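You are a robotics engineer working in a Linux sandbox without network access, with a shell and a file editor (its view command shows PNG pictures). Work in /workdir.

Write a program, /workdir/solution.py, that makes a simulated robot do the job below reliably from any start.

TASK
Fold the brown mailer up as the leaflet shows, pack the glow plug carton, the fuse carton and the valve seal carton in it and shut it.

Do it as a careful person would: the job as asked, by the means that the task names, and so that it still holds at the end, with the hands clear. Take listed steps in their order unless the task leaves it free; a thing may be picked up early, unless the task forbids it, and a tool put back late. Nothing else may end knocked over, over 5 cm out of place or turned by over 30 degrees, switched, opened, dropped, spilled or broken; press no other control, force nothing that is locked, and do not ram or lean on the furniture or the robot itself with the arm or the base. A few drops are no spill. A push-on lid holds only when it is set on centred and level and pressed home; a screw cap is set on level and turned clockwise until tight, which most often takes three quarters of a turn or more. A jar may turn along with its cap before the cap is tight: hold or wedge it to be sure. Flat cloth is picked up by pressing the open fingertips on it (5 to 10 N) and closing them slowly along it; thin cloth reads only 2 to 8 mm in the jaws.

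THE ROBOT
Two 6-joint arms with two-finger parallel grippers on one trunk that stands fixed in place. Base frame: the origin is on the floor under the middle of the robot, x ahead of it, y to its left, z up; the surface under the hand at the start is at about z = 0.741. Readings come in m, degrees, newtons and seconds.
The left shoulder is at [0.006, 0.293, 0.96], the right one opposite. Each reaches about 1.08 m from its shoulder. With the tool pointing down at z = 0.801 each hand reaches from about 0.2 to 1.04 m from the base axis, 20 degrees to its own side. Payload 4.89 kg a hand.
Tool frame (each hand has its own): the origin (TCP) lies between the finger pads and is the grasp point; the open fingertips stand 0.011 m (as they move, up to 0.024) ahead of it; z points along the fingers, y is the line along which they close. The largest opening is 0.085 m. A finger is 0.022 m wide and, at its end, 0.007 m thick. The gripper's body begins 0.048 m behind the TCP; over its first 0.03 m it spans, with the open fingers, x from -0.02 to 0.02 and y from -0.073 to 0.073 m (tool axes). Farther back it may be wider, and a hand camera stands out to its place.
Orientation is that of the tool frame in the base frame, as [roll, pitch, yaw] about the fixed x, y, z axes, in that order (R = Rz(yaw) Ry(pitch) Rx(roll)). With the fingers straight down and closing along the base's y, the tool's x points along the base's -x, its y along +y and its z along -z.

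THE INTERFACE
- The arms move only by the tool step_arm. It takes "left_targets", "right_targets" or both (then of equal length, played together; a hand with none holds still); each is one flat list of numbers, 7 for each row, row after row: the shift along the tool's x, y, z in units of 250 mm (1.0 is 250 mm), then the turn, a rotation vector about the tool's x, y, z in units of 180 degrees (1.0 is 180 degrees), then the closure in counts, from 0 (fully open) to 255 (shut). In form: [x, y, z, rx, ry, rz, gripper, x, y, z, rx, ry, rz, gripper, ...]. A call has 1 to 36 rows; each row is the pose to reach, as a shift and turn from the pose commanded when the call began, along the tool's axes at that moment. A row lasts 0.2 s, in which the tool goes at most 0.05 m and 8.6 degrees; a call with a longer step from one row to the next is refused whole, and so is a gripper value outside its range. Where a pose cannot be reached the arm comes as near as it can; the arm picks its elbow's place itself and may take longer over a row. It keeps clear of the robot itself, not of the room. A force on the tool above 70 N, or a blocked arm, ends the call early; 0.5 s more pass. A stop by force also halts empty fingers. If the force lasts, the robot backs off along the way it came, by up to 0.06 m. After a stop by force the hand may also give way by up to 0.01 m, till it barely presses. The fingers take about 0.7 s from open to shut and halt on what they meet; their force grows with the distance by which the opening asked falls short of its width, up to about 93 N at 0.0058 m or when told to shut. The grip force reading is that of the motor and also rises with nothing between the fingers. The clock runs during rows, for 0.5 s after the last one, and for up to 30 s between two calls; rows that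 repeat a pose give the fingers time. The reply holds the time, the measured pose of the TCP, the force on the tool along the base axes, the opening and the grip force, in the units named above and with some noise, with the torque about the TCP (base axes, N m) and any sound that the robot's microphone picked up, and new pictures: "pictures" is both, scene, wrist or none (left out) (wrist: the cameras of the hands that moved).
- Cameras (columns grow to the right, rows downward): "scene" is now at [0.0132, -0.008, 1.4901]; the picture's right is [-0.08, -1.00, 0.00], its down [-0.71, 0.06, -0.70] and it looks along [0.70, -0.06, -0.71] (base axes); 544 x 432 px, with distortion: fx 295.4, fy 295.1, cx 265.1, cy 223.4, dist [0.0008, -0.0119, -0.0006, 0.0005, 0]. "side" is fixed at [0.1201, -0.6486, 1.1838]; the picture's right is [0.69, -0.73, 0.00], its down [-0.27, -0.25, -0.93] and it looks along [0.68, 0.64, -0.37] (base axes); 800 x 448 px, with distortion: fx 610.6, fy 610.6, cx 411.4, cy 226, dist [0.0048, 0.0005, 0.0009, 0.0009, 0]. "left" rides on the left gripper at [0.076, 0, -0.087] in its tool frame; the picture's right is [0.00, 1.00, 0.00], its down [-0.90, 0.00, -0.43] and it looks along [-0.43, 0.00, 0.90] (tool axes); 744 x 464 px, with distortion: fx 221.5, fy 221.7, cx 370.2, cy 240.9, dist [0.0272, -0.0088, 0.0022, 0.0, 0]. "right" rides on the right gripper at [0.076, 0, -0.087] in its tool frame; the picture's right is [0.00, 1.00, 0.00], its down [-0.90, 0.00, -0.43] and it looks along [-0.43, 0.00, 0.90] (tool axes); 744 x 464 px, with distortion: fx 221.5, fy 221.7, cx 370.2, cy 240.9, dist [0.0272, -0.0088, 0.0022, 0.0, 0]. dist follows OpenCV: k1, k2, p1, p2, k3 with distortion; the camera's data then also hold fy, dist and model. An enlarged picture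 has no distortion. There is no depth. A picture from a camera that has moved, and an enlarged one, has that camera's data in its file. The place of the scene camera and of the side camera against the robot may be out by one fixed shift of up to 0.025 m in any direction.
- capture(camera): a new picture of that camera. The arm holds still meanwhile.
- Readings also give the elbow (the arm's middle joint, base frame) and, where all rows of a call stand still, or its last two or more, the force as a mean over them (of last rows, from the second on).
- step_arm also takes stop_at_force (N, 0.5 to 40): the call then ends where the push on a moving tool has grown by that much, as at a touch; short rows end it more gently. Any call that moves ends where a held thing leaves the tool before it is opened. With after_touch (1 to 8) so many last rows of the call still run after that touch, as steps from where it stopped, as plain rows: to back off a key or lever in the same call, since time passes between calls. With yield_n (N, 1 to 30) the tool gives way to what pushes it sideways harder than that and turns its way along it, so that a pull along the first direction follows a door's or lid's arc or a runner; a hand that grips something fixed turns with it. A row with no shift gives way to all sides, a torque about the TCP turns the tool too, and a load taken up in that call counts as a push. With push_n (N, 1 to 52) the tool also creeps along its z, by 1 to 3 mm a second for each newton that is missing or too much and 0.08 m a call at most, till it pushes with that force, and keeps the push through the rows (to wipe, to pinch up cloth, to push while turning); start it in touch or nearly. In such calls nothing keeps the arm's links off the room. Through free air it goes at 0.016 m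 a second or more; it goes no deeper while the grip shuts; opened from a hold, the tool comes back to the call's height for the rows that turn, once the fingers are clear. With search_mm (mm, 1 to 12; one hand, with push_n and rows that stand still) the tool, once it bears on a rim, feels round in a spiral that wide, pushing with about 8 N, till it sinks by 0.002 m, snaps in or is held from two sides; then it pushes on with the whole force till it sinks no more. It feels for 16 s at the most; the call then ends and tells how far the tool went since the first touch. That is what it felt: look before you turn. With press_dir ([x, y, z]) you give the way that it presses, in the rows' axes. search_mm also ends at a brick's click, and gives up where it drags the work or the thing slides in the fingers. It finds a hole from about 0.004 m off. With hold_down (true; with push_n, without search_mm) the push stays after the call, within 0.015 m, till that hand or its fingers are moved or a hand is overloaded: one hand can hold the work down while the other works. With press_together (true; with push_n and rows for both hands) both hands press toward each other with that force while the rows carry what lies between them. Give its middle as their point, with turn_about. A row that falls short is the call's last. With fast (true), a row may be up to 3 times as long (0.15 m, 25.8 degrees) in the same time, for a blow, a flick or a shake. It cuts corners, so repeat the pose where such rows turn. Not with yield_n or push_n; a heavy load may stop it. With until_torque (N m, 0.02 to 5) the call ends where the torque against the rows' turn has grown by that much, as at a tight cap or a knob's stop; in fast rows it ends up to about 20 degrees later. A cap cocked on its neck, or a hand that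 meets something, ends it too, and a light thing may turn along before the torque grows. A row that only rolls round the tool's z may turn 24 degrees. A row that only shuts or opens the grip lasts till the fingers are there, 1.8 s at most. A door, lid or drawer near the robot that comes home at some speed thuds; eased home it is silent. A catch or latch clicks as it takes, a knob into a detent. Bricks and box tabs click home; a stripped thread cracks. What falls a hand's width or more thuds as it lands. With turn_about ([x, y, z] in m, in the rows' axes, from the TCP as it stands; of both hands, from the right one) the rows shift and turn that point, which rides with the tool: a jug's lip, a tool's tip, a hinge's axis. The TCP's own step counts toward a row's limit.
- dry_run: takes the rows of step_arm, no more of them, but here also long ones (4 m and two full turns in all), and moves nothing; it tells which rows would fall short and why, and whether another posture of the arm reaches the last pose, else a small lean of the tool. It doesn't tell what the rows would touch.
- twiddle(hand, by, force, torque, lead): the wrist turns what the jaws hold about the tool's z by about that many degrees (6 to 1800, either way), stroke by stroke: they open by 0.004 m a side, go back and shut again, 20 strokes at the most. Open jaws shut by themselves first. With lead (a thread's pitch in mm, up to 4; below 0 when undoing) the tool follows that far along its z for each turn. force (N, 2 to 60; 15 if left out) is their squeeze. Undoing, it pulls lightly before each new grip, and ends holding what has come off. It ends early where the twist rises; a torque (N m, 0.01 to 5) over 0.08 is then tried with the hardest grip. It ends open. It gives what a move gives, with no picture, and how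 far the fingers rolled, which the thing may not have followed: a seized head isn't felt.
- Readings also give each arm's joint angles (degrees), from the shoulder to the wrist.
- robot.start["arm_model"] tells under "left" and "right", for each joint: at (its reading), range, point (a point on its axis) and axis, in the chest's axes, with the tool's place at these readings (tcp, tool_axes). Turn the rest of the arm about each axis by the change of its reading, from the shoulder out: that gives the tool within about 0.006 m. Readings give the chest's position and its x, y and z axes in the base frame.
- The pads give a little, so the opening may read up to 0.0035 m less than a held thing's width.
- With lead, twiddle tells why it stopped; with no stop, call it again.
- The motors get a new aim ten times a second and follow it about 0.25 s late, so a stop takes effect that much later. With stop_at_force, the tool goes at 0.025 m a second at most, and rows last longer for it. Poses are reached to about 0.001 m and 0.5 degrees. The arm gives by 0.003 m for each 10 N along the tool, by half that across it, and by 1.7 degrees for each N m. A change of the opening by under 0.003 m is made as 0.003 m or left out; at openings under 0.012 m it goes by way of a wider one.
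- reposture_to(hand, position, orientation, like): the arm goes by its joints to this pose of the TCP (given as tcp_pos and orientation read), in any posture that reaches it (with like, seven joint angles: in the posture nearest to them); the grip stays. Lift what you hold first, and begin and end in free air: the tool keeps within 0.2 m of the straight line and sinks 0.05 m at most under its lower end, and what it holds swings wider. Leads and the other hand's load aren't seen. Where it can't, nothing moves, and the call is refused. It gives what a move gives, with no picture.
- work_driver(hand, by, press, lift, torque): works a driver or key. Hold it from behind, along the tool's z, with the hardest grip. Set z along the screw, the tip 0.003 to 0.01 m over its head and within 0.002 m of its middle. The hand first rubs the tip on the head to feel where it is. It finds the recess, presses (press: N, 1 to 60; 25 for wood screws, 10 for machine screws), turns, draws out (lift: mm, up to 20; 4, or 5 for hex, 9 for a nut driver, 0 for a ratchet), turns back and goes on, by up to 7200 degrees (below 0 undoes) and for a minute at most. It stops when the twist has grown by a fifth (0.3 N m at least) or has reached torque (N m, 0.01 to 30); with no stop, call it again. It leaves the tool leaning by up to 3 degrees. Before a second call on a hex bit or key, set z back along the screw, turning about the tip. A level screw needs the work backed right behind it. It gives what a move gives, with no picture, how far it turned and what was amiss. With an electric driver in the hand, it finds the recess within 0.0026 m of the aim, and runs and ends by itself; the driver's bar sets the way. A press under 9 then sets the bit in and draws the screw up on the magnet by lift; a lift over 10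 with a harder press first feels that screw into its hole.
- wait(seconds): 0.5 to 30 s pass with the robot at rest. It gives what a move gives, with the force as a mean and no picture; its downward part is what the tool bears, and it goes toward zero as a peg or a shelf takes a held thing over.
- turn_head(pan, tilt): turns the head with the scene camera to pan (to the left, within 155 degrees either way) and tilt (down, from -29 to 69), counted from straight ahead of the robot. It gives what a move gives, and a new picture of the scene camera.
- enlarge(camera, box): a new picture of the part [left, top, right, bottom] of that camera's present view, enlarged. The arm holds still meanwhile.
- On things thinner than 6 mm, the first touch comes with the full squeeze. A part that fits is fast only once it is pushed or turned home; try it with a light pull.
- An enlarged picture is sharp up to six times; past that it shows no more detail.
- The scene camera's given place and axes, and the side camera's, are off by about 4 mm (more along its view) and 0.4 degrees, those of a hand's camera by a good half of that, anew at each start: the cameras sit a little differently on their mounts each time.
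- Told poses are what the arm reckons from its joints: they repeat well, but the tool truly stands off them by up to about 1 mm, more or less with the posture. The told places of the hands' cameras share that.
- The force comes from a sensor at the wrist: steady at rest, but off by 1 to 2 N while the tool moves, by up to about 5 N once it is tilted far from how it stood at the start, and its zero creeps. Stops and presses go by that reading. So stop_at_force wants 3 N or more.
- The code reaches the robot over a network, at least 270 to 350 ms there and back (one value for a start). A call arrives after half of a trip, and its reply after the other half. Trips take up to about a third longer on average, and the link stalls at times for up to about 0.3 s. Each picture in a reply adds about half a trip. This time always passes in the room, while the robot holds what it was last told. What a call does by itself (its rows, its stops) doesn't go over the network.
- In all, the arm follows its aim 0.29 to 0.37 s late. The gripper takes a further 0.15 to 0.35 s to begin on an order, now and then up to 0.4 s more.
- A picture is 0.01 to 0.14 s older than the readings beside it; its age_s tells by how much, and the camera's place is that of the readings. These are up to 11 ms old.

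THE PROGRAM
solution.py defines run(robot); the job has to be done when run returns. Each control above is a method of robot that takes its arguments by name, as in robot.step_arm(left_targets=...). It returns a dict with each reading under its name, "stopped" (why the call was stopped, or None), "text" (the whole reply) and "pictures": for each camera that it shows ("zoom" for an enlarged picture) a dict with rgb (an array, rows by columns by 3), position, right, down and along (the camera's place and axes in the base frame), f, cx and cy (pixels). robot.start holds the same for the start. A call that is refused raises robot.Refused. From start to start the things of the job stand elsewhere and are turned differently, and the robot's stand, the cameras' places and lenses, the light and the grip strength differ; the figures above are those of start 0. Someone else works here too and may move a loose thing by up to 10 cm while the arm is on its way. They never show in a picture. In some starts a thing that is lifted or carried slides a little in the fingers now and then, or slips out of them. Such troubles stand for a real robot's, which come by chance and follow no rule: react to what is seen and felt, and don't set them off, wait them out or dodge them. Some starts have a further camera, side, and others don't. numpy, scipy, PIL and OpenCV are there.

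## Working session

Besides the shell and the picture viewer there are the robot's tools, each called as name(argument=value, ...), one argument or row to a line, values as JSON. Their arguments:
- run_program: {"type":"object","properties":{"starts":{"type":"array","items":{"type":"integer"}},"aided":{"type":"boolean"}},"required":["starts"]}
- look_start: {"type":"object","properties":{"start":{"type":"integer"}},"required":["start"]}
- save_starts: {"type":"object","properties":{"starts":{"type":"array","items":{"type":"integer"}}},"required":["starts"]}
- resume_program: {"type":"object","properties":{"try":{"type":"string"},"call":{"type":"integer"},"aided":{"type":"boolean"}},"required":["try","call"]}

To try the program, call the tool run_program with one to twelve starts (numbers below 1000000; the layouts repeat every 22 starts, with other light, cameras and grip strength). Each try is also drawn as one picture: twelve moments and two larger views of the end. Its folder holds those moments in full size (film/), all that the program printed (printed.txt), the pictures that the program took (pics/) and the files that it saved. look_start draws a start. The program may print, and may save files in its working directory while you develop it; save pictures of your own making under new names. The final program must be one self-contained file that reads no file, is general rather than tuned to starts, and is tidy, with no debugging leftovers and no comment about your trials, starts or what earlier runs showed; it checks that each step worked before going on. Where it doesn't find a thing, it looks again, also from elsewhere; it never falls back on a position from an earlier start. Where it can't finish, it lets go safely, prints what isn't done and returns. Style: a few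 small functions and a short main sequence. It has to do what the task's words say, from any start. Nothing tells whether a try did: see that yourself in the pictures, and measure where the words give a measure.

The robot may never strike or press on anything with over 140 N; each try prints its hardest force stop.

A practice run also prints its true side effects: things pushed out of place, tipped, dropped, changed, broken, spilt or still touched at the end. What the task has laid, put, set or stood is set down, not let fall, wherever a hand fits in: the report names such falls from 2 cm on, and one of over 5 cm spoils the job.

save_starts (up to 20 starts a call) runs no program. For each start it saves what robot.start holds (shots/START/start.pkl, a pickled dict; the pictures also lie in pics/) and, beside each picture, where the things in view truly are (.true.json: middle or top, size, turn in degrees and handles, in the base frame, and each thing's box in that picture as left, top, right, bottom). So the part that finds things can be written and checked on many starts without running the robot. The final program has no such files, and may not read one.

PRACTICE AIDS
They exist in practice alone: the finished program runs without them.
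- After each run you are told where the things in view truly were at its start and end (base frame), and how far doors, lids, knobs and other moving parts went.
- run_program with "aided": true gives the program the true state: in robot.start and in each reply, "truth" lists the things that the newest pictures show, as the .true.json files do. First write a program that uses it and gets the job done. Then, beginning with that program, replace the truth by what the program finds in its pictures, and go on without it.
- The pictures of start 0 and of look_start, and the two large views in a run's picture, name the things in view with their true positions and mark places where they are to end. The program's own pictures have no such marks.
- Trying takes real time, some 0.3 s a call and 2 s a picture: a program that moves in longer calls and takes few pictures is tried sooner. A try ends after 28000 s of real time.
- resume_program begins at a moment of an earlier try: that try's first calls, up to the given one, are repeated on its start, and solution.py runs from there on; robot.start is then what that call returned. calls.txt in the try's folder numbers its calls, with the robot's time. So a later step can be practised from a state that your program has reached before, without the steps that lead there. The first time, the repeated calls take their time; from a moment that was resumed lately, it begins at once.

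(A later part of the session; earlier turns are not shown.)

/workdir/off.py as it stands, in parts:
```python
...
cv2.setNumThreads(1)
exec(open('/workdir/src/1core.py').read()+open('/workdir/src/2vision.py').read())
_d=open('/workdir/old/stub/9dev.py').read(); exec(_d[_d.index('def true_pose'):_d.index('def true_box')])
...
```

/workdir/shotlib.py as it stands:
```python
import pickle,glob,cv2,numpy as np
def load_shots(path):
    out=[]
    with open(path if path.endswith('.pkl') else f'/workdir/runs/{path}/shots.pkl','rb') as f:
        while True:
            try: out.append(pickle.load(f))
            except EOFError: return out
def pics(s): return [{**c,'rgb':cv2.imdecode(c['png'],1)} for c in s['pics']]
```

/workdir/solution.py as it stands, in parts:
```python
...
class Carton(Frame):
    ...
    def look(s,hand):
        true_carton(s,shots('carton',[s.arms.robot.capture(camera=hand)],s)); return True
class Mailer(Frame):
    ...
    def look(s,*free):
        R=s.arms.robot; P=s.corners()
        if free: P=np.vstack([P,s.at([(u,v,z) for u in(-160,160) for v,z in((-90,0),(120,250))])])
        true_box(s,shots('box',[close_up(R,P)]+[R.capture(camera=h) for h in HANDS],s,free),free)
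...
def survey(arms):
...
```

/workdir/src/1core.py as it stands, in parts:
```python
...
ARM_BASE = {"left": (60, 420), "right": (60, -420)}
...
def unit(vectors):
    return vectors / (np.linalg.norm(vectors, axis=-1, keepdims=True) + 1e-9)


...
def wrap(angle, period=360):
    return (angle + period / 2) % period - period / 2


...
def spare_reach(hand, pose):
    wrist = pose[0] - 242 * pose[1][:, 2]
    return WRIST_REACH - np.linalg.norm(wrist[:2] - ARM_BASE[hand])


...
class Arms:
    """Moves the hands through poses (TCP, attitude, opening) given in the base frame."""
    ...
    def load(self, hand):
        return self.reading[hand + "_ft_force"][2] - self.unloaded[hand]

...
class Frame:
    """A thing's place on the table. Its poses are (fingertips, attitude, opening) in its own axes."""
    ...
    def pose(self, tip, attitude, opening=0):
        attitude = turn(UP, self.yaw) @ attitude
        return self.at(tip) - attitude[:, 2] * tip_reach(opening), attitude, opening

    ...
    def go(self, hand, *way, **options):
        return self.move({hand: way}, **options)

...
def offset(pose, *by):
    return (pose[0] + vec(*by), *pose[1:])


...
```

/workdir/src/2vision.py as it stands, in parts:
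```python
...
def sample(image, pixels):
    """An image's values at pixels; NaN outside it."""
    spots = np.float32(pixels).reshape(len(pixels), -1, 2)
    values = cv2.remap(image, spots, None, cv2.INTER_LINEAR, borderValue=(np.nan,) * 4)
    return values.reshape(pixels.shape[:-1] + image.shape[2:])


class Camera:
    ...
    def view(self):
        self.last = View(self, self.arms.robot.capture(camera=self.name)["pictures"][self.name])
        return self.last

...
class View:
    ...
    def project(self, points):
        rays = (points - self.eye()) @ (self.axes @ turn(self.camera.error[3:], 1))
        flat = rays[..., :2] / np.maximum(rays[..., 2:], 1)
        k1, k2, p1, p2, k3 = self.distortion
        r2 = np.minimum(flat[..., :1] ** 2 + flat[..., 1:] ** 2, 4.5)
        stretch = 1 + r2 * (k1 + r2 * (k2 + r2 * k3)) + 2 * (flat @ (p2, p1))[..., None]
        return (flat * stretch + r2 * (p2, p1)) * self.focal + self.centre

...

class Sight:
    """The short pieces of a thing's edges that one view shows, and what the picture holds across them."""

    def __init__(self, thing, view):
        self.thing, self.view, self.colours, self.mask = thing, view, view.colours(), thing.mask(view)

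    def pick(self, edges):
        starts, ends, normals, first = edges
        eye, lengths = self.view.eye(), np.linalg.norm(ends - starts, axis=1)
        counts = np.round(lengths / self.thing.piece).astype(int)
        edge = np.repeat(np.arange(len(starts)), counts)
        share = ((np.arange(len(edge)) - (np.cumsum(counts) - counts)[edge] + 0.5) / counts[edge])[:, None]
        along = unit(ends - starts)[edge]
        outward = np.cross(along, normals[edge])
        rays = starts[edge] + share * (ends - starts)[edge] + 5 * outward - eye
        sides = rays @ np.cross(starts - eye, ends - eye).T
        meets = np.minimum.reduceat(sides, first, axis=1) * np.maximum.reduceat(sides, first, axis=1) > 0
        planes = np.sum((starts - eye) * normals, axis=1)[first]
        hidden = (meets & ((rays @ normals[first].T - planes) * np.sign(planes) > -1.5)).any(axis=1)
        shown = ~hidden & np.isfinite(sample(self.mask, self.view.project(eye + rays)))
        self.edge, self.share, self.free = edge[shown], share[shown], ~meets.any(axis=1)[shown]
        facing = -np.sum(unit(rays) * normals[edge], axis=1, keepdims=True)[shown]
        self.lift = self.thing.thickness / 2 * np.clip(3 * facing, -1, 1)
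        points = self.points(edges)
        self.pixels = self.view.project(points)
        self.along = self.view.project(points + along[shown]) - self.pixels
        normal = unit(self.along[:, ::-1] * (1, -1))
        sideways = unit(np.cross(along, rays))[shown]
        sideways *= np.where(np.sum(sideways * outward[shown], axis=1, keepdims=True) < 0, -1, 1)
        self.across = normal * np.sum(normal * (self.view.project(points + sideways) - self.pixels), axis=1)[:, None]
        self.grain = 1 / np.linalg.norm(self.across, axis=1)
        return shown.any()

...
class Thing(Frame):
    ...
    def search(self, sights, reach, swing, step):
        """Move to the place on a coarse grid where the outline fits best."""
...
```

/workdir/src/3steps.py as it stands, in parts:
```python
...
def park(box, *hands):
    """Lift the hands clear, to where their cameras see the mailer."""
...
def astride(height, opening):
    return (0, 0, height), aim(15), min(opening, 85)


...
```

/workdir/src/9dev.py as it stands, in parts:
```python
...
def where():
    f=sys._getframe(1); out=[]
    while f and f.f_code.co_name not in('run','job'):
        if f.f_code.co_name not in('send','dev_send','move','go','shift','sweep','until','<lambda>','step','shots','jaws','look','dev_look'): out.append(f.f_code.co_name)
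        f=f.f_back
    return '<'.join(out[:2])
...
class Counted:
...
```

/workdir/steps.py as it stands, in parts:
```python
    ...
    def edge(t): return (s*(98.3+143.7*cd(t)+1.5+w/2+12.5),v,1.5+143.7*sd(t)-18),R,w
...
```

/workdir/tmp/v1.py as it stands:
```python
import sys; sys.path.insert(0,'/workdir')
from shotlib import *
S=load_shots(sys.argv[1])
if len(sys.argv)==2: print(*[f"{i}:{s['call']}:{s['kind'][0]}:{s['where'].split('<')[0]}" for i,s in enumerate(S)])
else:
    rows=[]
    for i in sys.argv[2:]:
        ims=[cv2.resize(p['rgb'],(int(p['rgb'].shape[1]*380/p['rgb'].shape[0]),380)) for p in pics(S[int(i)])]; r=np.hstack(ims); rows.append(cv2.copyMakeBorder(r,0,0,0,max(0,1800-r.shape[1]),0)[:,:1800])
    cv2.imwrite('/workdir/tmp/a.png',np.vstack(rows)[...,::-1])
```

View /workdir/tmp/a.png

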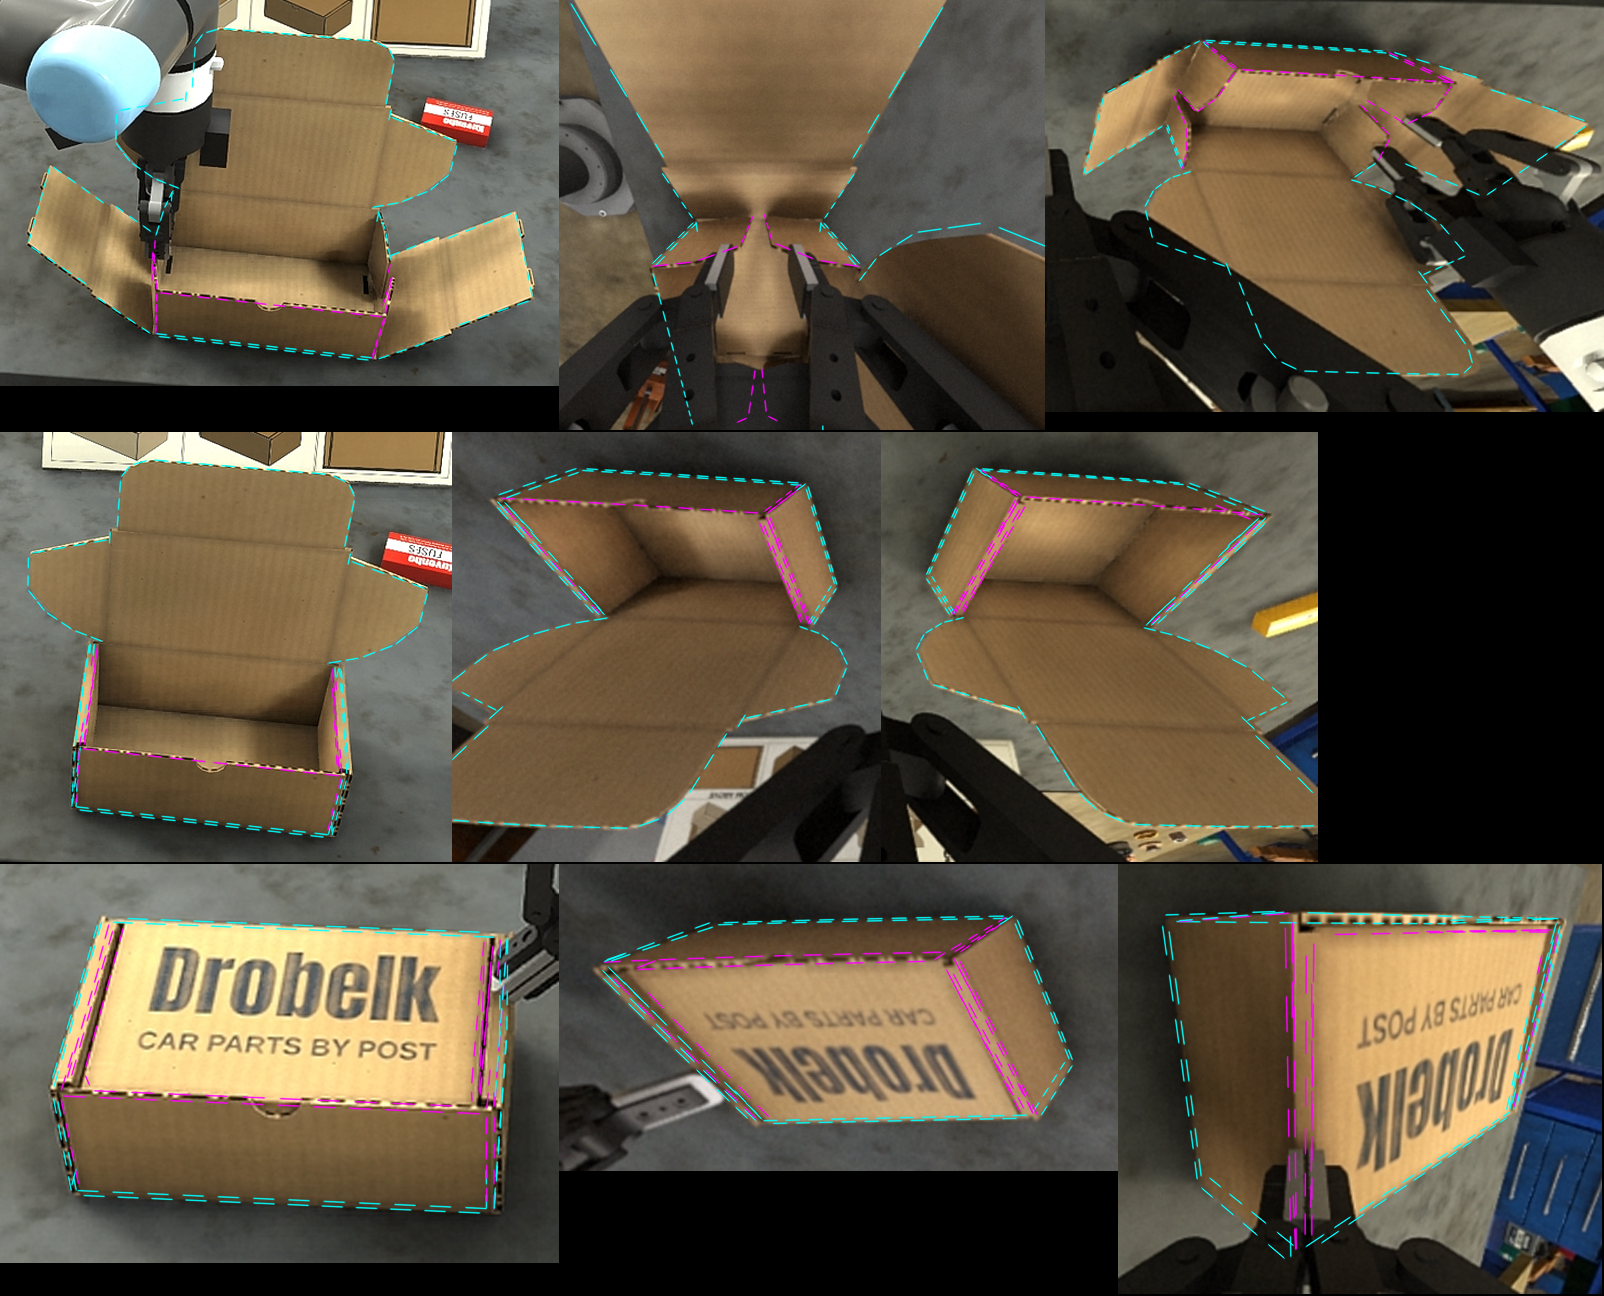

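```bash
cd /workdir; python3 - <<'E'
p='src/2vision.py'; s=open(p).read()
old=s[s.index("        rays = starts[edge] + share"):s.index("        facing = -np.sum")]
new='''        rays = starts[edge] + share * (ends - starts)[edge] - eye
        beyond, within = (cover(edges, eye, rays + way * outward) for way in (5, -4))
        shown = (beyond < -1.5) & (within < 1) & np.isfinite(sample(self.mask, self.view.project(eye + rays)))
        self.edge, self.share, self.free = edge[shown], share[shown], np.isinf(beyond[shown])
'''
s=s.replace(old,new)
s=s.replace('''class Sight:''','''def cover(edges, eye, rays):
    """How far behind a face's plane the ends of rays lie, at the most, of the faces in their line of sight."""
    starts, ends, normals, first = edges
    sides = rays @ np.cross(starts - eye, ends - eye).T
    meets = np.minimum.reduceat(sides, first, axis=1) * np.maximum.reduceat(sides, first, axis=1) > 0
    planes = np.sum((starts - eye) * normals, axis=1)[first]
    return np.where(meets, (rays @ normals[first].T - planes) * np.sign(planes), -np.inf).max(axis=1)


class Sight:''')
open(p,'w').write(s)
E
cat > tmp/v5.py <<'E'
import re,sys,numpy as np
np.set_printoptions(precision=2,suppress=True)
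for i in range(1,6):
    L=open(f'/workdir/tmp/o{i}.txt').read().split('\n'); E=np.array([[float(x) for x in re.search(r'\[(.*?)\]',l).group(1).split()]+[float(re.search(r'q([\d.]+)',l).group(1))] for l in L if '[' in l]); E=E[np.abs(E[:,0])<20]
    print(i,'mean',E.mean(0),'max',np.abs(E).max(0),'minq',E[:,3].min(),*[f"{l.split()[0]}:{a}={b}/{c}" for l in L for a,b,c in re.findall(r'(\w+)=(-?\d+)/(-?\d+)',l) if abs(int(b)-int(c))>4 and b!='0'])
E
cat > tmp/all4.sh <<'E'
cd /workdir; (python3 tmp/v4.py 040_start5 > tmp/o1.txt; python3 tmp/v4.py 044_start21 > tmp/o3.txt; python3 tmp/v4.py 044_start16 > tmp/o5.txt) & (python3 tmp/v4.py 041_start17+042_start17 > tmp/o2.txt;  python3 tmp/v4.py 044_start20 > tmp/o4.txt); wait; python3 tmp/v5.py
E
python3 tmp/v4.py 044_start16 > tmp/o5.txt; python3 tmp/v5.py; bash tmp/all4.sh
```

```text
1 mean [-0.47  0.54 -0.07  0.5 ] max [1.5  2.   0.4  0.74] minq 0.39 14:l=-4/1 17:l=-9/-3 18:l=-8/-1 19:l=-8/-2 40:rlw=75/88
2 mean [ 0.11  0.47 -0.11  0.51] max [2.2  2.   0.8  0.73] minq 0.38 15:l=4/-1 17:fw=90/81 17:bw=90/81 18:rbe=90/79 19:l=-7/-1 20:l=-9/-2 21:l=-8/-1
3 mean [-0.19  0.47  0.01  0.52] max [1.1  1.7  0.4  0.69] minq 0.37 21:l=-9/-2 22:l=-6/2 23:l=-6/0
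4 mean [-0.16 -0.47 -0.29  0.52] max [1.7  1.5  1.   0.72] minq 0.39 12:l=-0/6 21:l=-8/-1 22:l=-6/-1 23:l=-8/2 25:l=-2/5 28:l=-2/3 34:l=-2/3 39:l=-8/-3 41:llw=70/78 42:l=-4/3 43:rlw=72/90
5 mean [-0.66 -0.08  0.02  0.52] max [1.4  1.6  0.4  0.79] minq 0.38 20:fw=67/85 43:llw=73/78
1 mean [-0.04  0.43 -0.01  0.5 ] max [1.5  1.6  0.3  0.74] minq 0.39 12:l=-4/1 13:l=-5/1 14:l=-5/1 16:fw=62/82 40:rlw=76/88
2 mean [ 0.64  0.46 -0.03  0.51] max [2.2  1.6  0.7  0.73] minq 0.38 17:fw=88/81 17:bw=87/81 18:fw=62/82 18:rbe=90/79 40:rlw=83/88 41:rlw=83/88
3 mean [0.06 0.5  0.06 0.52] max [0.9  1.3  0.4  0.68] minq 0.37 16:l=-3/2 17:l=-3/2 20:lbe=82/87
4 mean [ 0.31 -0.47 -0.26  0.51] max [1.9  1.6  1.1  0.72] minq 0.39 12:l=-0/6 16:l=-1/5 17:l=-1/5 41:llw=70/78 42:l=-4/3 43:l=-5/0 43:rlw=72/90
5 mean [-0.66 -0.08  0.02  0.52] max [1.4  1.6  0.4  0.79] minq 0.38 20:fw=67/85 43:llw=73/78
```

```bash
cd /workdir; python3 tmp/v1.py 044_start21;  python3 tmp/v1.py 040_start5 22 29 32 23
```

```text
0:4:o:survey 1:13:b:survey 2:16:c:survey 3:20:o:look_for_cartons 4:30:o:look_for_cartons 5:32:c:take 6:51:o:look_for_cartons 7:53:c:take 8:70:o:look_for_cartons 9:79:b:drag_blank 10:98:b:fold_back_wall 11:114:b:fold_front_wall 12:122:b:shove 13:140:b:fold_ears 14:149:b:crease_side 15:154:b:prepare_side 16:172:b:fold_ears 17:181:b:crease_side 18:187:b:prepare_side 19:195:b:shove 20:201:b:close_sides 21:218:b:close_side 22:223:b:close_sides 23:229:b:close_sides 24:246:b:close_side 25:253:b:close_sides 26:257:o:look_for_cartons 27:259:c:take 28:276:o:look_for_cartons 29:278:c:take 30:294:o:look_for_cartons 31:296:c:take 32:312:o:look_for_cartons 33:314:c:take 34:330:o:look_for_cartons 35:332:c:take 36:348:o:look_for_cartons 37:350:c:take 38:366:o:look_for_cartons 39:368:c:take 40:384:o:look_for_cartons
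```

View /workdir/tmp/a.png

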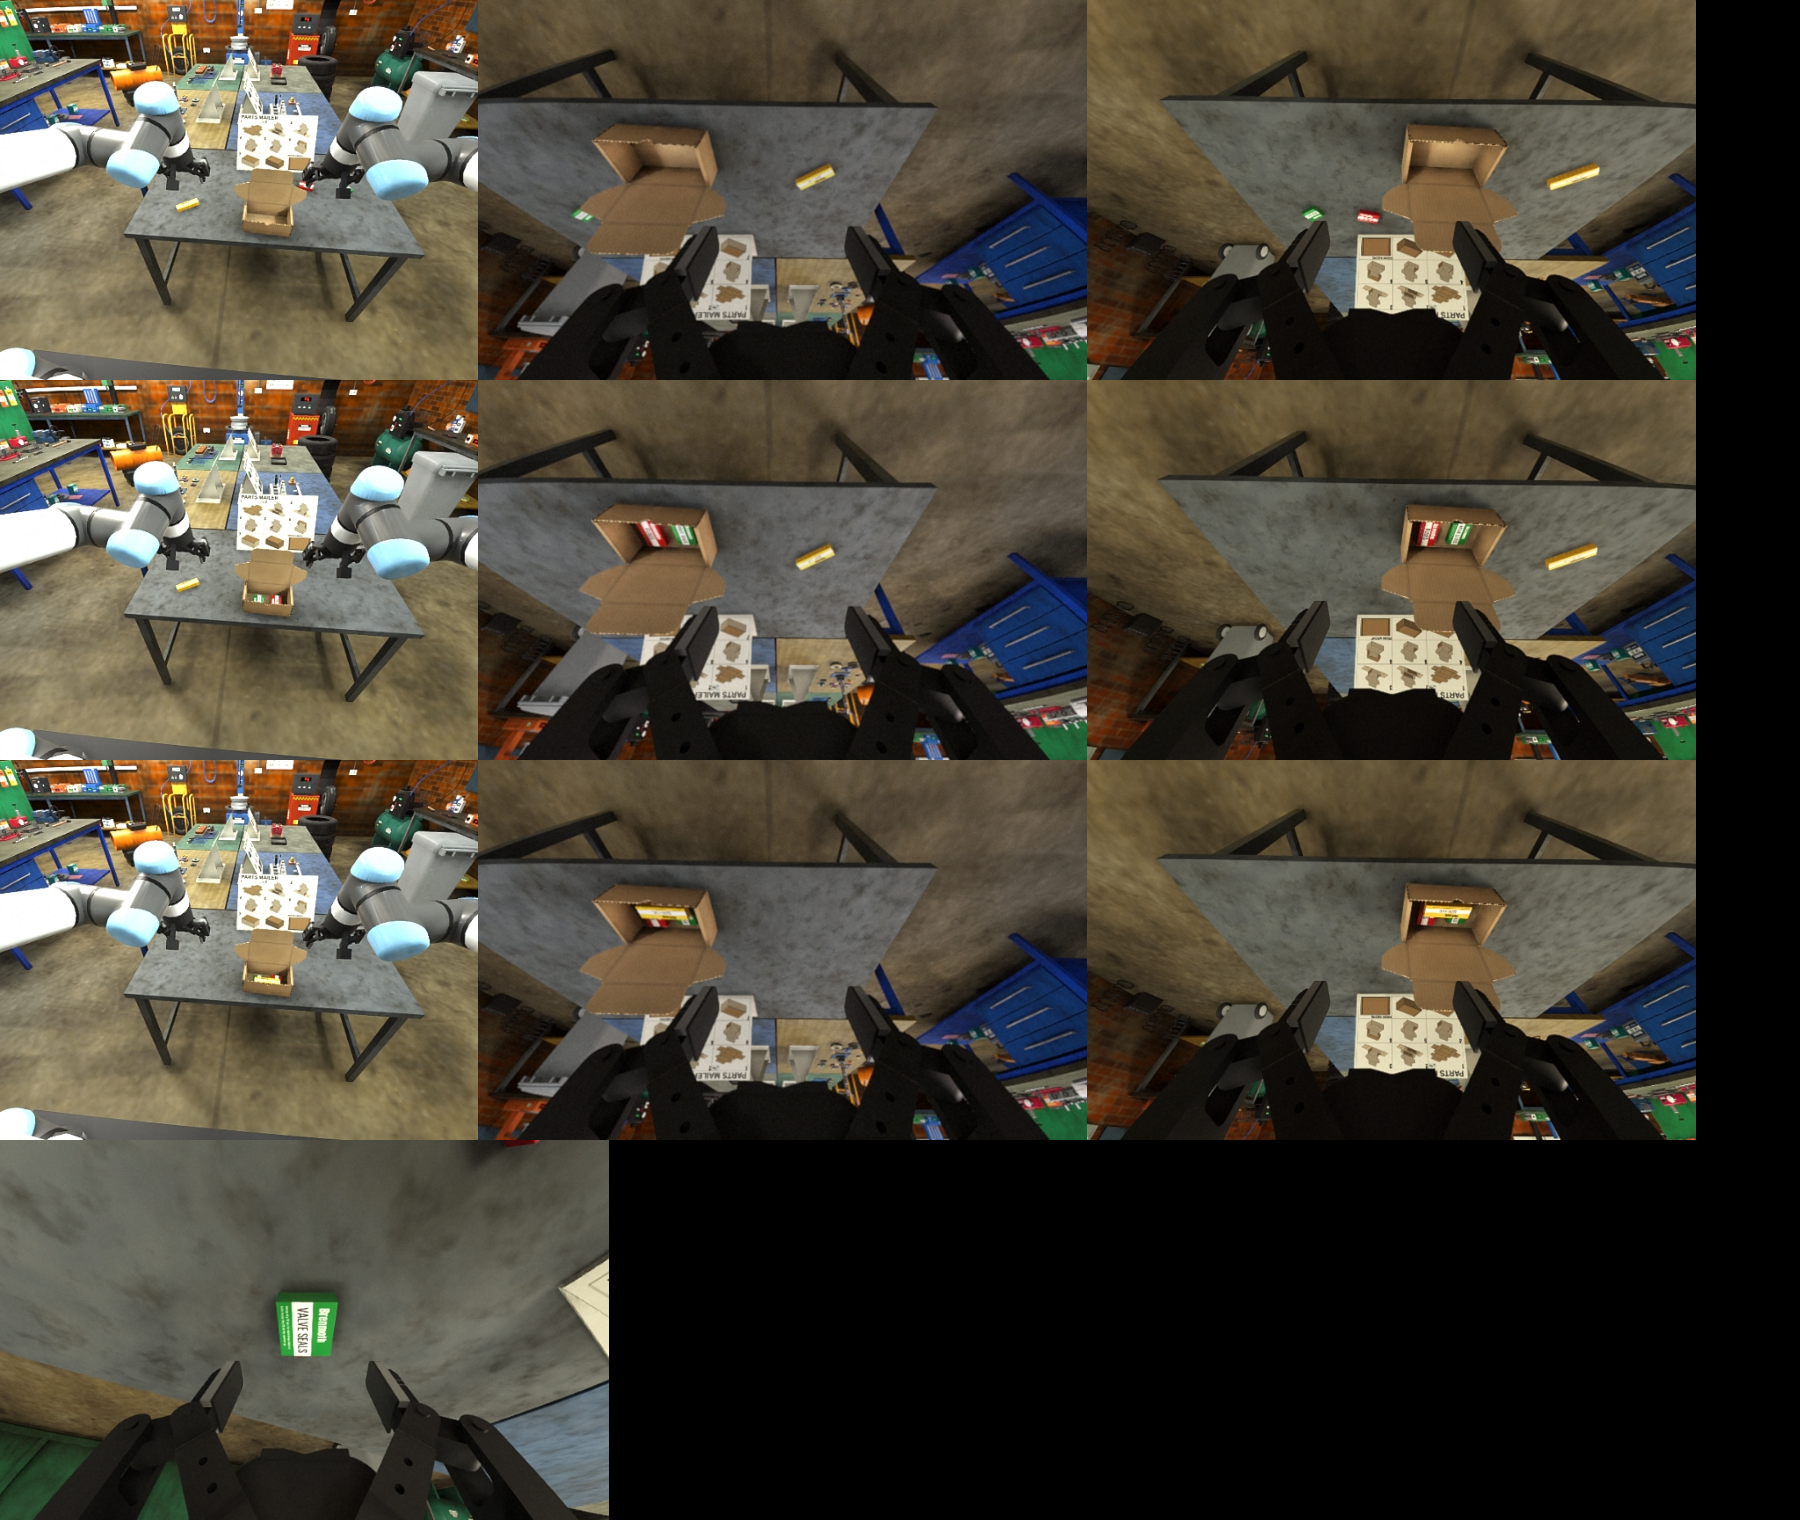

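```bash
cd /workdir; cat src/1core.py old/stub/2stub.py src/3steps.py src/4main.py old/stub/9dev.py > solution.py; cat >> solution.py <<'E'
def job(robot):
    arms=Arms(robot); box,table=survey(arms); rng=np.random.default_rng()
    for carton in box.cartons:
        hand = "left" if carton.origin[1] > box.origin[1] else "right"
        outward = carton.origin[:2] - ARM_BASE[hand]
        yaw=np.degrees(np.arctan2(outward[1], outward[0])) - 90
        F=Frame(arms,carton.origin+(*rng.uniform(-6,6,2),0),yaw + wrap(carton.yaw - yaw, 180)+rng.uniform(-6,6))
        spare=spare_reach(hand, F.pose(*astride(0, 85)))
        if spare<0: F.origin[:2]+=unit(outward)*spare
        F.go(hand, offset(astride(200, 85), 0, -35, 0), astride(60, 85), astride(60, 85)); carton.look(hand); park(box,hand)
def run(robot): job(Counted(robot))
E
python3 -c "
import json,glob
f=sorted(glob.glob('shots/3/pics/*.true.json'))[0]; d=json.load(open(f)); d=d if isinstance(d,list) else list(d.values())[0]; print([t['name'] for t in d if 'mailer' not in t['name']])"
```

```text
Traceback (most recent call last):
  File "<string>", line 3, in <module>
    f=sorted(glob.glob('shots/3/pics/*.true.json'))[0]; d=json.load(open(f)); d=d if isinstance(d,list) else list(d.values())[0]; print([t['name'] for t in d if 'mailer' not in t['name']])
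                                                                                                                                                            ^
TypeError: 'float' object is not iterable
```

run_program(
  starts=[110,111,112,113,114,116,117,118,119,120,121,122],
  aided=true,
)

```text
start 110: the program ran to its end; ended at 56 s after 30 calls; force stops 0; side effects: none; picture: runs/059_start110/film.png
truly, at the start (base frame, m): brown mailer middle [0.79, -0.131, 0.742], turned -135.0 degrees; glow plug carton middle [0.711, 0.307, 0.749], turned 31.0 degrees; brown mailer inside top [0.793, -0.134, 0.744], turned -135.0 degrees; fuse carton middle [0.718, -0.393, 0.748], turned -118.0 degrees; valve seal carton middle [0.875, -0.433, 0.749], turned -66.0 degrees; brown mailer right inner wall middle [0.644, -0.279, 0.742], turned to 0.0 degrees (shut 90.0, open 0.0); brown mailer right wall top middle [0.67, -0.253, 0.742], turned to 0.0 degrees (shut 90.0, open 0.0); brown mailer right back ear middle [0.769, -0.28, 0.742], turned to 0.0 degrees (shut 90.0, open 0.0); brown mailer right outer wall middle [0.697, -0.226, 0.742], turned to -0.0 degrees (shut 90.0, open 0.0); brown mailer right lid wing middle [0.839, -0.339, 0.742], turned to 0.0 degrees (shut 90.0, open 0.0); brown mailer right front ear middle [0.642, -0.153, 0.742], turned to -0.0 degrees (shut 90.0, open 0.0); brown mailer left front ear middle [0.812, 0.017, 0.742], turned to -0.0 degrees (shut 90.0, open 0.0); brown mailer front wall middle [0.726, -0.067, 0.742], turned to 0.0 degrees (shut 90.0, open 0.0); brown mailer back wall middle [0.855, -0.196, 0.742], turned to -0.0 degrees (shut 90.0, open 0.0); brown mailer lid middle [0.918, -0.259, 0.742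], turned to -0.0 degrees (shut 90.0, open 0.0)
truly, at the end (base frame, m): brown mailer middle [0.79, -0.131, 0.742], turned -135.0 degrees; glow plug carton middle [0.711, 0.307, 0.749], turned 31.0 degrees; brown mailer inside top [0.793, -0.134, 0.744], turned -135.0 degrees; fuse carton middle [0.718, -0.393, 0.748], turned -118.0 degrees; valve seal carton middle [0.875, -0.433, 0.749], turned -66.0 degrees; brown mailer right back ear middle [0.769, -0.28, 0.742], turned to 0.0 degrees (shut 90.0, open 0.0); brown mailer right lid wing middle [0.839, -0.339, 0.742], turned to 0.0 degrees (shut 90.0, open 0.0); brown mailer right inner wall middle [0.644, -0.279, 0.742], turned to 0.0 degrees (shut 90.0, open 0.0); brown mailer left front ear middle [0.812, 0.017, 0.742], turned to -0.0 degrees (shut 90.0, open 0.0); brown mailer right wall top middle [0.67, -0.253, 0.742], turned to -0.0 degrees (shut 90.0, open 0.0); brown mailer right outer wall middle [0.697, -0.226, 0.742], turned to -0.0 degrees (shut 90.0, open 0.0); brown mailer front wall middle [0.726, -0.067, 0.742], turned to 0.0 degrees (shut 90.0, open 0.0); brown mailer left outer wall middle [0.884, -0.037, 0.742], turned to -0.0 degrees (shut 90.0, open 0.0); brown mailer left wall top middle [0.911, -0.01, 0.742], turned to 0.0 degrees (shut 90.0, open 0.0); brown mailer lid middle [0.918, -0.259, 0.742], turned to 0.0 degrees (shut 90.0, open 0.0); brown mailer back wall middle [0.855, -0.196, 0.742], turned to -0.0 degrees (shut 90.0, open 0.0)
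truly, parts that move: brown mailer right inner wall turns from 90 (shut) to 0 (open) degrees: 0 at the start, 0 to 0 on the way, 0 at the end; brown mailer right wall top turns from 90 (shut) to 0 (open) degrees: 0 at the start, 0 to 0 on the way, -0 at the end; brown mailer right back ear turns from 90 (shut) to 0 (open) degrees: 0 at the start, 0 to 0 on the way, 0 at the end; brown mailer right outer wall turns from 90 (shut) to 0 (open) degrees: -0 at the start, -0 to -0 on the way, -0 at the end; brown mailer right lid wing turns from 90 (shut) to 0 (open) degrees: 0 at the start, 0 to 0 on the way, 0 at the end; brown mailer right front ear turns from 90 (shut) to 0 (open) degrees: -0 at the start, -0 to -0 on the way, 0 at the end; brown mailer left front ear turns from 90 (shut) to 0 (open) degrees: -0 at the start, -0 to -0 on the way, -0 at the end; brown mailer front wall turns from 90 (shut) to 0 (open) degrees: 0 at the start, 0 to 0 on the way, 0 at the end

start 111: the program ran to its end; ended at 50 s after 29 calls; force stops 0; side effects: none; picture: runs/059_start111/film.png
truly, at the start (base frame, m): brown mailer middle [0.742, 0.064, 0.751], turned -54.0 degrees; glow plug carton middle [0.809, 0.407, 0.758], turned 148.0 degrees; brown mailer inside top [0.745, 0.066, 0.753], turned -54.0 degrees; fuse carton middle [0.878, -0.226, 0.758], turned -38.0 degrees; valve seal carton middle [0.935, -0.333, 0.758], turned -141.0 degrees; brown mailer left back ear middle [0.744, 0.214, 0.751], turned to 0.0 degrees (shut 90.0, open 0.0); brown mailer left inner wall middle [0.62, 0.232, 0.751], turned to 0.0 degrees (shut 90.0, open 0.0); brown mailer left wall top middle [0.642, 0.202, 0.751], turned to 0.0 degrees (shut 90.0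, open 0.0); brown mailer left outer wall middle [0.664, 0.172, 0.751], turned to -0.0 degrees (shut 90.0, open 0.0); brown mailer left lid wing middle [0.822, 0.261, 0.751], turned to 0.0 degrees (shut 90.0, open 0.0); brown mailer left front ear middle [0.599, 0.109, 0.751], turned to -0.0 degrees (shut 90.0, open 0.0); brown mailer back wall middle [0.816, 0.117, 0.751], turned to -0.0 degrees (shut 90.0, open 0.0); brown mailer lid middle [0.888, 0.17, 0.751], turned to -0.0 degrees (shut 90.0, open 0.0); brown mailer right front ear middle [0.739, -0.086, 0.751], turned to -0.0 degrees (shut 90.0, open 0.0); brown mailer tuck flap middle [0.957, 0.22, 0.751], turned to -0.0 degrees (shut 90.0, open 0.0); brown mailer front wall middle [0.668, 0.011, 0.751], turned to 0.0 degrees (shut 90.0, open 0.0)
truly, at the end (base frame, m): brown mailer middle [0.742, 0.064, 0.751], turned -54.0 degrees; glow plug carton middle [0.809, 0.407, 0.758], turned 148.0 degrees; brown mailer inside top [0.745, 0.066, 0.753], turned -54.0 degrees; fuse carton middle [0.878, -0.226, 0.758], turned -38.0 degrees; valve seal carton middle [0.935, -0.333, 0.758], turned -141.0 degrees; brown mailer left inner wall middle [0.62, 0.232, 0.751], turned to -0.0 degrees (shut 90.0, open 0.0); brown mailer right front ear middle [0.74, -0.086, 0.751], turned to 0.0 degrees (shut 90.0, open 0.0); brown mailer left back ear middle [0.744, 0.214, 0.751], turned to 0.0 degrees (shut 90.0, open 0.0); brown mailer left wall top middle [0.642, 0.202, 0.751], turned to -0.0 degrees (shut 90.0, open 0.0); brown mailer left lid wing middle [0.822, 0.261, 0.751], turned to 0.0 degrees (shut 90.0, open 0.0); brown mailer left outer wall middle [0.664, 0.172, 0.751], turned to 0.0 degrees (shut 90.0, open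 0.0); brown mailer right wall top middle [0.842, -0.075, 0.751], turned to -0.0 degrees (shut 90.0, open 0.0); brown mailer right inner wall middle [0.864, -0.105, 0.751], turned to -0.0 degrees (shut 90.0, open 0.0); brown mailer right outer wall middle [0.82, -0.044, 0.751], turned to 0.0 degrees (shut 90.0, open 0.0); brown mailer front wall middle [0.668, 0.011, 0.751], turned to 0.0 degrees (shut 90.0, open 0.0); brown mailer left front ear middle [0.599, 0.109, 0.751], turned to 0.0 degrees (shut 90.0, open 0.0)
truly, parts that move: brown mailer left back ear turns from 90 (shut) to 0 (open) degrees: 0 at the start, 0 to 0 on the way, 0 at the end; brown mailer left inner wall turns from 90 (shut) to 0 (open) degrees: 0 at the start, 0 to 0 on the way, -0 at the end; brown mailer left wall top turns from 90 (shut) to 0 (open) degrees: 0 at the start, 0 to 0 on the way, -0 at the end; brown mailer left outer wall turns from 90 (shut) to 0 (open) degrees: -0 at the start, -0 to -0 on the way, 0 at the end; brown mailer left lid wing turns from 90 (shut) to 0 (open) degrees: 0 at the start, 0 to 0 on the way, 0 at the end; brown mailer left front ear turns from 90 (shut) to 0 (open) degrees: -0 at the start, -0 to -0 on the way, 0 at the end; brown mailer back wall turns from 90 (shut) to 0 (open) degrees: -0 at the start, -0 to -0 on the way, -0 at the end; brown mailer lid turns from 90 (shut) to 0 (open) degrees: -0 at the start, -0 to -0 on the way, 0 at the end

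start 112: the program ran to its end; ended at 52 s after 29 calls; force stops 0; side effects: none; picture: runs/059_start112/film.png
truly, at the start (base frame, m): brown mailer middle [0.785, -0.014, 0.749], turned -53.0 degrees; glow plug carton middle [0.769, 0.443, 0.756], turned 103.0 degrees; brown mailer inside top [0.789, -0.011, 0.75], turned -53.0 degrees; fuse carton middle [0.67, -0.374, 0.756], turned 179.0 degrees; valve seal carton middle [0.859, -0.407, 0.756], turned 96.0 degrees; brown mailer left inner wall middle [0.661, 0.154, 0.749], turned to 0.0 degrees (shut 90.0, open 0.0); brown mailer left wall top middle [0.684, 0.124, 0.749], turned to 0.0 degrees (shut 90.0, open 0.0); brown mailer left front ear middle [0.642, 0.029, 0.749], turned to -0.0 degrees (shut 90.0, open 0.0); brown mailer left outer wall middle [0.706, 0.093, 0.749], turned to -0.0 degrees (shut 90.0, open 0.0); brown mailer right front ear middle [0.785, -0.164, 0.749], turned to -0.0 degrees (shut 90.0, open 0.0); brown mailer left back ear middle [0.786, 0.136, 0.749], turned to 0.0 degrees (shut 90.0, open 0.0); brown mailer front wall middle [0.712, -0.068, 0.749], turned to 0.0 degrees (shut 90.0, open 0.0); brown mailer left lid wing middle [0.863, 0.184, 0.749], turned to 0.0 degrees (shut 90.0, open 0.0); brown mailer back wall middle [0.859, 0.041, 0.749], turned to -0.0 degrees (shut 90.0, open 0.0)
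truly, at the end (base frame, m): brown mailer middle [0.786, -0.014, 0.749], turned -53.0 degrees; glow plug carton middle [0.769, 0.443, 0.756], turned 103.0 degrees; brown mailer inside top [0.789, -0.011, 0.75], turned -53.0 degrees; fuse carton middle [0.67, -0.374, 0.756], turned 179.0 degrees; valve seal carton middle [0.859, -0.407, 0.756], turned 96.0 degrees; brown mailer left inner wall middle [0.662, 0.154, 0.749], turned to -0.0 degrees (shut 90.0, open 0.0); brown mailer left back ear middle [0.786, 0.136, 0.749], turned to 0.0 degrees (shut 90.0, open 0.0); brown mailer right front ear middle [0.785, -0.163, 0.749], turned to 0.0 degrees (shut 90.0, open 0.0); brown mailer left wall top middle [0.684, 0.124, 0.749], turned to -0.0 degrees (shut 90.0, open 0.0); brown mailer left lid wing middle [0.863, 0.184, 0.749], turned to 0.0 degrees (shut 90.0, open 0.0); brown mailer left outer wall middle [0.706, 0.093, 0.749], turned to 0.0 degrees (shut 90.0, open 0.0); brown mailer right wall top middle [0.887, -0.151, 0.749], turned to -0.0 degrees (shut 90.0, open 0.0); brown mailer right inner wall middle [0.91, -0.181, 0.749], turned to -0.0 degrees (shut 90.0, open 0.0); brown mailer right outer wall middle [0.865, -0.12, 0.749], turned to 0.0 degrees (shut 90.0, open 0.0); brown mailer front wall middle [0.713, -0.068, 0.749], turned to 0.0 degrees (shut 90.0, open 0.0); brown mailer left front ear middle [0.642, 0.03, 0.749], turned to 0.0 degrees (shut 90.0, open 0.0)
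truly, parts that move: brown mailer left inner wall turns from 90 (shut) to 0 (open) degrees: 0 at the start, 0 to 0 on the way, -0 at the end; brown mailer left wall top turns from 90 (shut) to 0 (open) degrees: 0 at the start, 0 to 0 on the way, -0 at the end; brown mailer left front ear turns from 90 (shut) to 0 (open) degrees: -0 at the start, -0 to -0 on the way, 0 at the end; brown mailer left outer wall turns from 90 (shut) to 0 (open) degrees: -0 at the start, -0 to -0 on the way, 0 at the end; brown mailer right front ear turns from 90 (shut) to 0 (open) degrees: -0 at the start, -0 to -0 on the way, 0 at the end; brown mailer left back ear turns from 90 (shut) to 0 (open) degrees: 0 at the start, 0 to 0 on the way, 0 at the end; brown mailer front wall turns from 90 (shut) to 0 (open) degrees: 0 at the start, 0 to 0 on the way, 0 at the end; brown mailer left lid wing turns from 90 (shut) to 0 (open) degrees: 0 at the start, 0 to 0 on the way, 0 at the end

start 113: the program ran to its end; ended at 50 s after 29 calls; force stops 0; side effects: none; picture: runs/059_start113/film.png
truly, at the start (base frame, m): brown mailer middle [0.756, -0.029, 0.733], turned -133.0 degrees; glow plug carton middle [0.746, 0.321, 0.74], turned -24.0 degrees; brown mailer inside top [0.759, -0.032, 0.735], turned -133.0 degrees; fuse carton middle [0.719, -0.311, 0.74], turned -131.0 degrees; valve seal carton middle [0.881, -0.372, 0.74], turned 164.0 degrees; brown mailer right inner wall middle [0.615, -0.182, 0.733], turned to 0.0 degrees (shut 90.0, open 0.0); brown mailer right wall top middle [0.64, -0.155, 0.733], turned to 0.0 degrees (shut 90.0, open 0.0); brown mailer right outer wall middle [0.665, -0.127, 0.733], turned to -0.0 degrees (shut 90.0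, open 0.0); brown mailer front wall middle [0.689, 0.032, 0.733], turned to 0.0 degrees (shut 90.0, open 0.0); brown mailer right back ear middle [0.74, -0.178, 0.733], turned to 0.0 degrees (shut 90.0, open 0.0); brown mailer right front ear middle [0.608, -0.057, 0.733], turned to -0.0 degrees (shut 90.0, open 0.0); brown mailer left front ear middle [0.771, 0.12, 0.733], turned to -0.0 degrees (shut 90.0, open 0.0); brown mailer right lid wing middle [0.812, -0.234, 0.733], turned to 0.0 degrees (shut 90.0, open 0.0); brown mailer left outer wall middle [0.846, 0.069, 0.733], turned to -0.0 degrees (shut 90.0, open 0.0); brown mailer back wall middle [0.823, -0.091, 0.733], turned to -0.0 degrees (shut 90.0, open 0.0); brown mailer left wall top middle [0.871, 0.097, 0.733], turned to 0.0 degrees (shut 90.0, open 0.0)
truly, at the end (base frame, m): brown mailer middle [0.756, -0.029, 0.733], turned -133.0 degrees; glow plug carton middle [0.746, 0.321, 0.74], turned -24.0 degrees; brown mailer inside top [0.759, -0.032, 0.735], turned -133.0 degrees; fuse carton middle [0.719, -0.311, 0.74], turned -131.0 degrees; valve seal carton middle [0.881, -0.372, 0.74], turned 164.0 degrees; brown mailer right back ear middle [0.74, -0.178, 0.733], turned to 0.0 degrees (shut 90.0, open 0.0); brown mailer right lid wing middle [0.812, -0.234, 0.733], turned to 0.0 degrees (shut 90.0, open 0.0); brown mailer left front ear middle [0.771, 0.12, 0.733], turned to 0.0 degrees (shut 90.0, open 0.0); brown mailer right inner wall middle [0.615, -0.182, 0.733], turned to -0.0 degrees (shut 90.0, open 0.0); brown mailer right wall top middle [0.64, -0.155, 0.733], turned to -0.0 degrees (shut 90.0, open 0.0); brown mailer right outer wall middle [0.666, -0.127, 0.733], turned to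 0.0 degrees (shut 90.0, open 0.0); brown mailer front wall middle [0.689, 0.033, 0.733], turned to 0.0 degrees (shut 90.0, open 0.0); brown mailer left wall top middle [0.872, 0.097, 0.733], turned to -0.0 degrees (shut 90.0, open 0.0); brown mailer left outer wall middle [0.846, 0.069, 0.733], turned to 0.0 degrees (shut 90.0, open 0.0); brown mailer left inner wall middle [0.897, 0.124, 0.733], turned to -0.0 degrees (shut 90.0, open 0.0); brown mailer lid middle [0.888, -0.151, 0.733], turned to 0.0 degrees (shut 90.0, open 0.0)
truly, parts that move: brown mailer right inner wall turns from 90 (shut) to 0 (open) degrees: 0 at the start, 0 to 0 on the way, -0 at the end; brown mailer right wall top turns from 90 (shut) to 0 (open) degrees: 0 at the start, 0 to 0 on the way, -0 at the end; brown mailer right outer wall turns from 90 (shut) to 0 (open) degrees: -0 at the start, -0 to -0 on the way, 0 at the end; brown mailer front wall turns from 90 (shut) to 0 (open) degrees: 0 at the start, 0 to 0 on the way, 0 at the end; brown mailer right back ear turns from 90 (shut) to 0 (open) degrees: 0 at the start, 0 to 0 on the way, 0 at the end; brown mailer right front ear turns from 90 (shut) to 0 (open) degrees: -0 at the start, -0 to -0 on the way, 0 at the end; brown mailer left front ear turns from 90 (shut) to 0 (open) degrees: -0 at the start, -0 to -0 on the way, 0 at the end; brown mailer right lid wing turns from 90 (shut) to 0 (open) degrees: 0 at the start, 0 to 0 on the way, 0 at the end

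start 114: the program ran to its end; ended at 49 s after 29 calls; force stops 0; side effects: none; picture: runs/059_start114/film.png
truly, at the start (base frame, m): brown mailer middle [0.765, 0.031, 0.751], turned -93.0 degrees; glow plug carton middle [0.708, 0.433, 0.758], turned 84.0 degrees; brown mailer inside top [0.769, 0.031, 0.753], turned -93.0 degrees; fuse carton middle [0.626, -0.299, 0.757], turned -164.0 degrees; valve seal carton middle [0.644, -0.181, 0.759], turned 166.0 degrees; brown mailer right inner wall middle [0.753, -0.176, 0.751], turned to 0.0 degrees (shut 90.0, open 0.0); brown mailer right wall top middle [0.755, -0.139, 0.751], turned to 0.0 degrees (shut 90.0, open 0.0); brown mailer left front ear middle [0.682, 0.156, 0.751], turned to -0.0 degrees (shut 90.0, open 0.0); brown mailer right front ear middle [0.669, -0.084, 0.751], turned to -0.0 degrees (shut 90.0, open 0.0); brown mailer right outer wall middle [0.758, -0.101, 0.751], turned to -0.0 degrees (shut 90.0, open 0.0); brown mailer front wall middle [0.674, 0.036, 0.751], turned to 0.0 degrees (shut 90.0, open 0.0); brown mailer right back ear middle [0.848, -0.094, 0.751], turned to 0.0 degrees (shut 90.0, open 0.0); brown mailer left outer wall middle [0.772, 0.164, 0.751], turned to -0.0 degrees (shut 90.0, open 0.0); brown mailer left wall top middle [0.775, 0.202, 0.751], turned to 0.0 degrees (shut 90.0, open 0.0); brown mailer left inner wall middle [0.777, 0.239, 0.751], turned to 0.0 degrees (shut 90.0, open 0.0); brown mailer right lid wing middle [0.939, -0.091, 0.751], turned to 0.0 degrees (shut 90.0, open 0.0)
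truly, at the end (base frame, m): brown mailer middle [0.765, 0.031, 0.751], turned -93.0 degrees; glow plug carton middle [0.708, 0.433, 0.758], turned 84.0 degrees; brown mailer inside top [0.769, 0.031, 0.753], turned -93.0 degrees; fuse carton middle [0.626, -0.299, 0.757], turned -164.0 degrees; valve seal carton middle [0.644, -0.181, 0.759], turned 166.0 degrees; brown mailer right inner wall middle [0.753, -0.176, 0.751], turned to -0.0 degrees (shut 90.0, open 0.0); brown mailer left inner wall middle [0.777, 0.239, 0.751], turned to -0.0 degrees (shut 90.0, open 0.0); brown mailer right wall top middle [0.756, -0.139, 0.751], turned to -0.0 degrees (shut 90.0, open 0.0); brown mailer left wall top middle [0.775, 0.202, 0.751], turned to -0.0 degrees (shut 90.0, open 0.0); brown mailer right outer wall middle [0.758, -0.101, 0.751], turned to 0.0 degrees (shut 90.0, open 0.0); brown mailer left front ear middle [0.682, 0.156, 0.751], turned to 0.0 degrees (shut 90.0, open 0.0); brown mailer left outer wall middle [0.773, 0.164, 0.751], turned to 0.0 degrees (shut 90.0, open 0.0); brown mailer right front ear middle [0.669, -0.084, 0.751], turned to 0.0 degrees (shut 90.0, open 0.0); brown mailer right back ear middle [0.848, -0.094, 0.751], turned to 0.0 degrees (shut 90.0, open 0.0); brown mailer left back ear middle [0.861, 0.146, 0.751], turned to 0.0 degrees (shut 90.0, open 0.0); brown mailer front wall middle [0.675, 0.036, 0.751], turned to 0.0 degrees (shut 90.0, open 0.0)
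truly, parts that move: brown mailer right inner wall turns from 90 (shut) to 0 (open) degrees: 0 at the start, 0 to 0 on the way, -0 at the end; brown mailer right wall top turns from 90 (shut) to 0 (open) degrees: 0 at the start, 0 to 0 on the way, -0 at the end; brown mailer left front ear turns from 90 (shut) to 0 (open) degrees: -0 at the start, -0 to -0 on the way, 0 at the end; brown mailer right front ear turns from 90 (shut) to 0 (open) degrees: -0 at the start, -0 to -0 on the way, 0 at the end; brown mailer right outer wall turns from 90 (shut) to 0 (open) degrees: -0 at the start, -0 to -0 on the way, 0 at the end; brown mailer front wall turns from 90 (shut) to 0 (open) degrees: 0 at the start, 0 to 0 on the way, 0 at the end; brown mailer right back ear turns from 90 (shut) to 0 (open) degrees: 0 at the start, 0 to 0 on the way, 0 at the end; brown mailer left outer wall turns from 90 (shut) to 0 (open) degrees: -0 at the start, -0 to -0 on the way, 0 at the end

start 116: the program ran to its end; ended at 53 s after 29 calls; force stops 0; side effects: none; picture: runs/059_start116/film.png
truly, at the start (base frame, m): brown mailer middle [0.735, 0.075, 0.734], turned -86.0 degrees; glow plug carton middle [0.943, 0.32, 0.741], turned -5.0 degrees; brown mailer inside top [0.739, 0.076, 0.735], turned -86.0 degrees; fuse carton middle [0.864, -0.173, 0.741], turned 132.0 degrees; valve seal carton middle [0.694, -0.278, 0.741], turned 106.0 degrees; brown mailer left inner wall middle [0.721, 0.283, 0.734], turned to 0.0 degrees (shut 90.0, open 0.0); brown mailer left wall top middle [0.723, 0.246, 0.734], turned to 0.0 degrees (shut 90.0, open 0.0); brown mailer right inner wall middle [0.749, -0.132, 0.734], turned to 0.0 degrees (shut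 90.0, open 0.0); brown mailer right front ear middle [0.653, -0.05, 0.734], turned to -0.0 degrees (shut 90.0, open 0.0); brown mailer left outer wall middle [0.726, 0.208, 0.734], turned to -0.0 degrees (shut 90.0, open 0.0); brown mailer right wall top middle [0.746, -0.095, 0.734], turned to 0.0 degrees (shut 90.0, open 0.0); brown mailer left front ear middle [0.637, 0.189, 0.734], turned to -0.0 degrees (shut 90.0, open 0.0); brown mailer right outer wall middle [0.744, -0.057, 0.734], turned to -0.0 degrees (shut 90.0, open 0.0); brown mailer left back ear middle [0.816, 0.201, 0.734], turned to 0.0 degrees (shut 90.0, open 0.0); brown mailer left lid wing middle [0.907, 0.2, 0.734], turned to 0.0 degrees (shut 90.0, open 0.0); brown mailer right back ear middle [0.832, -0.038, 0.734], turned to 0.0 degrees (shut 90.0, open 0.0)
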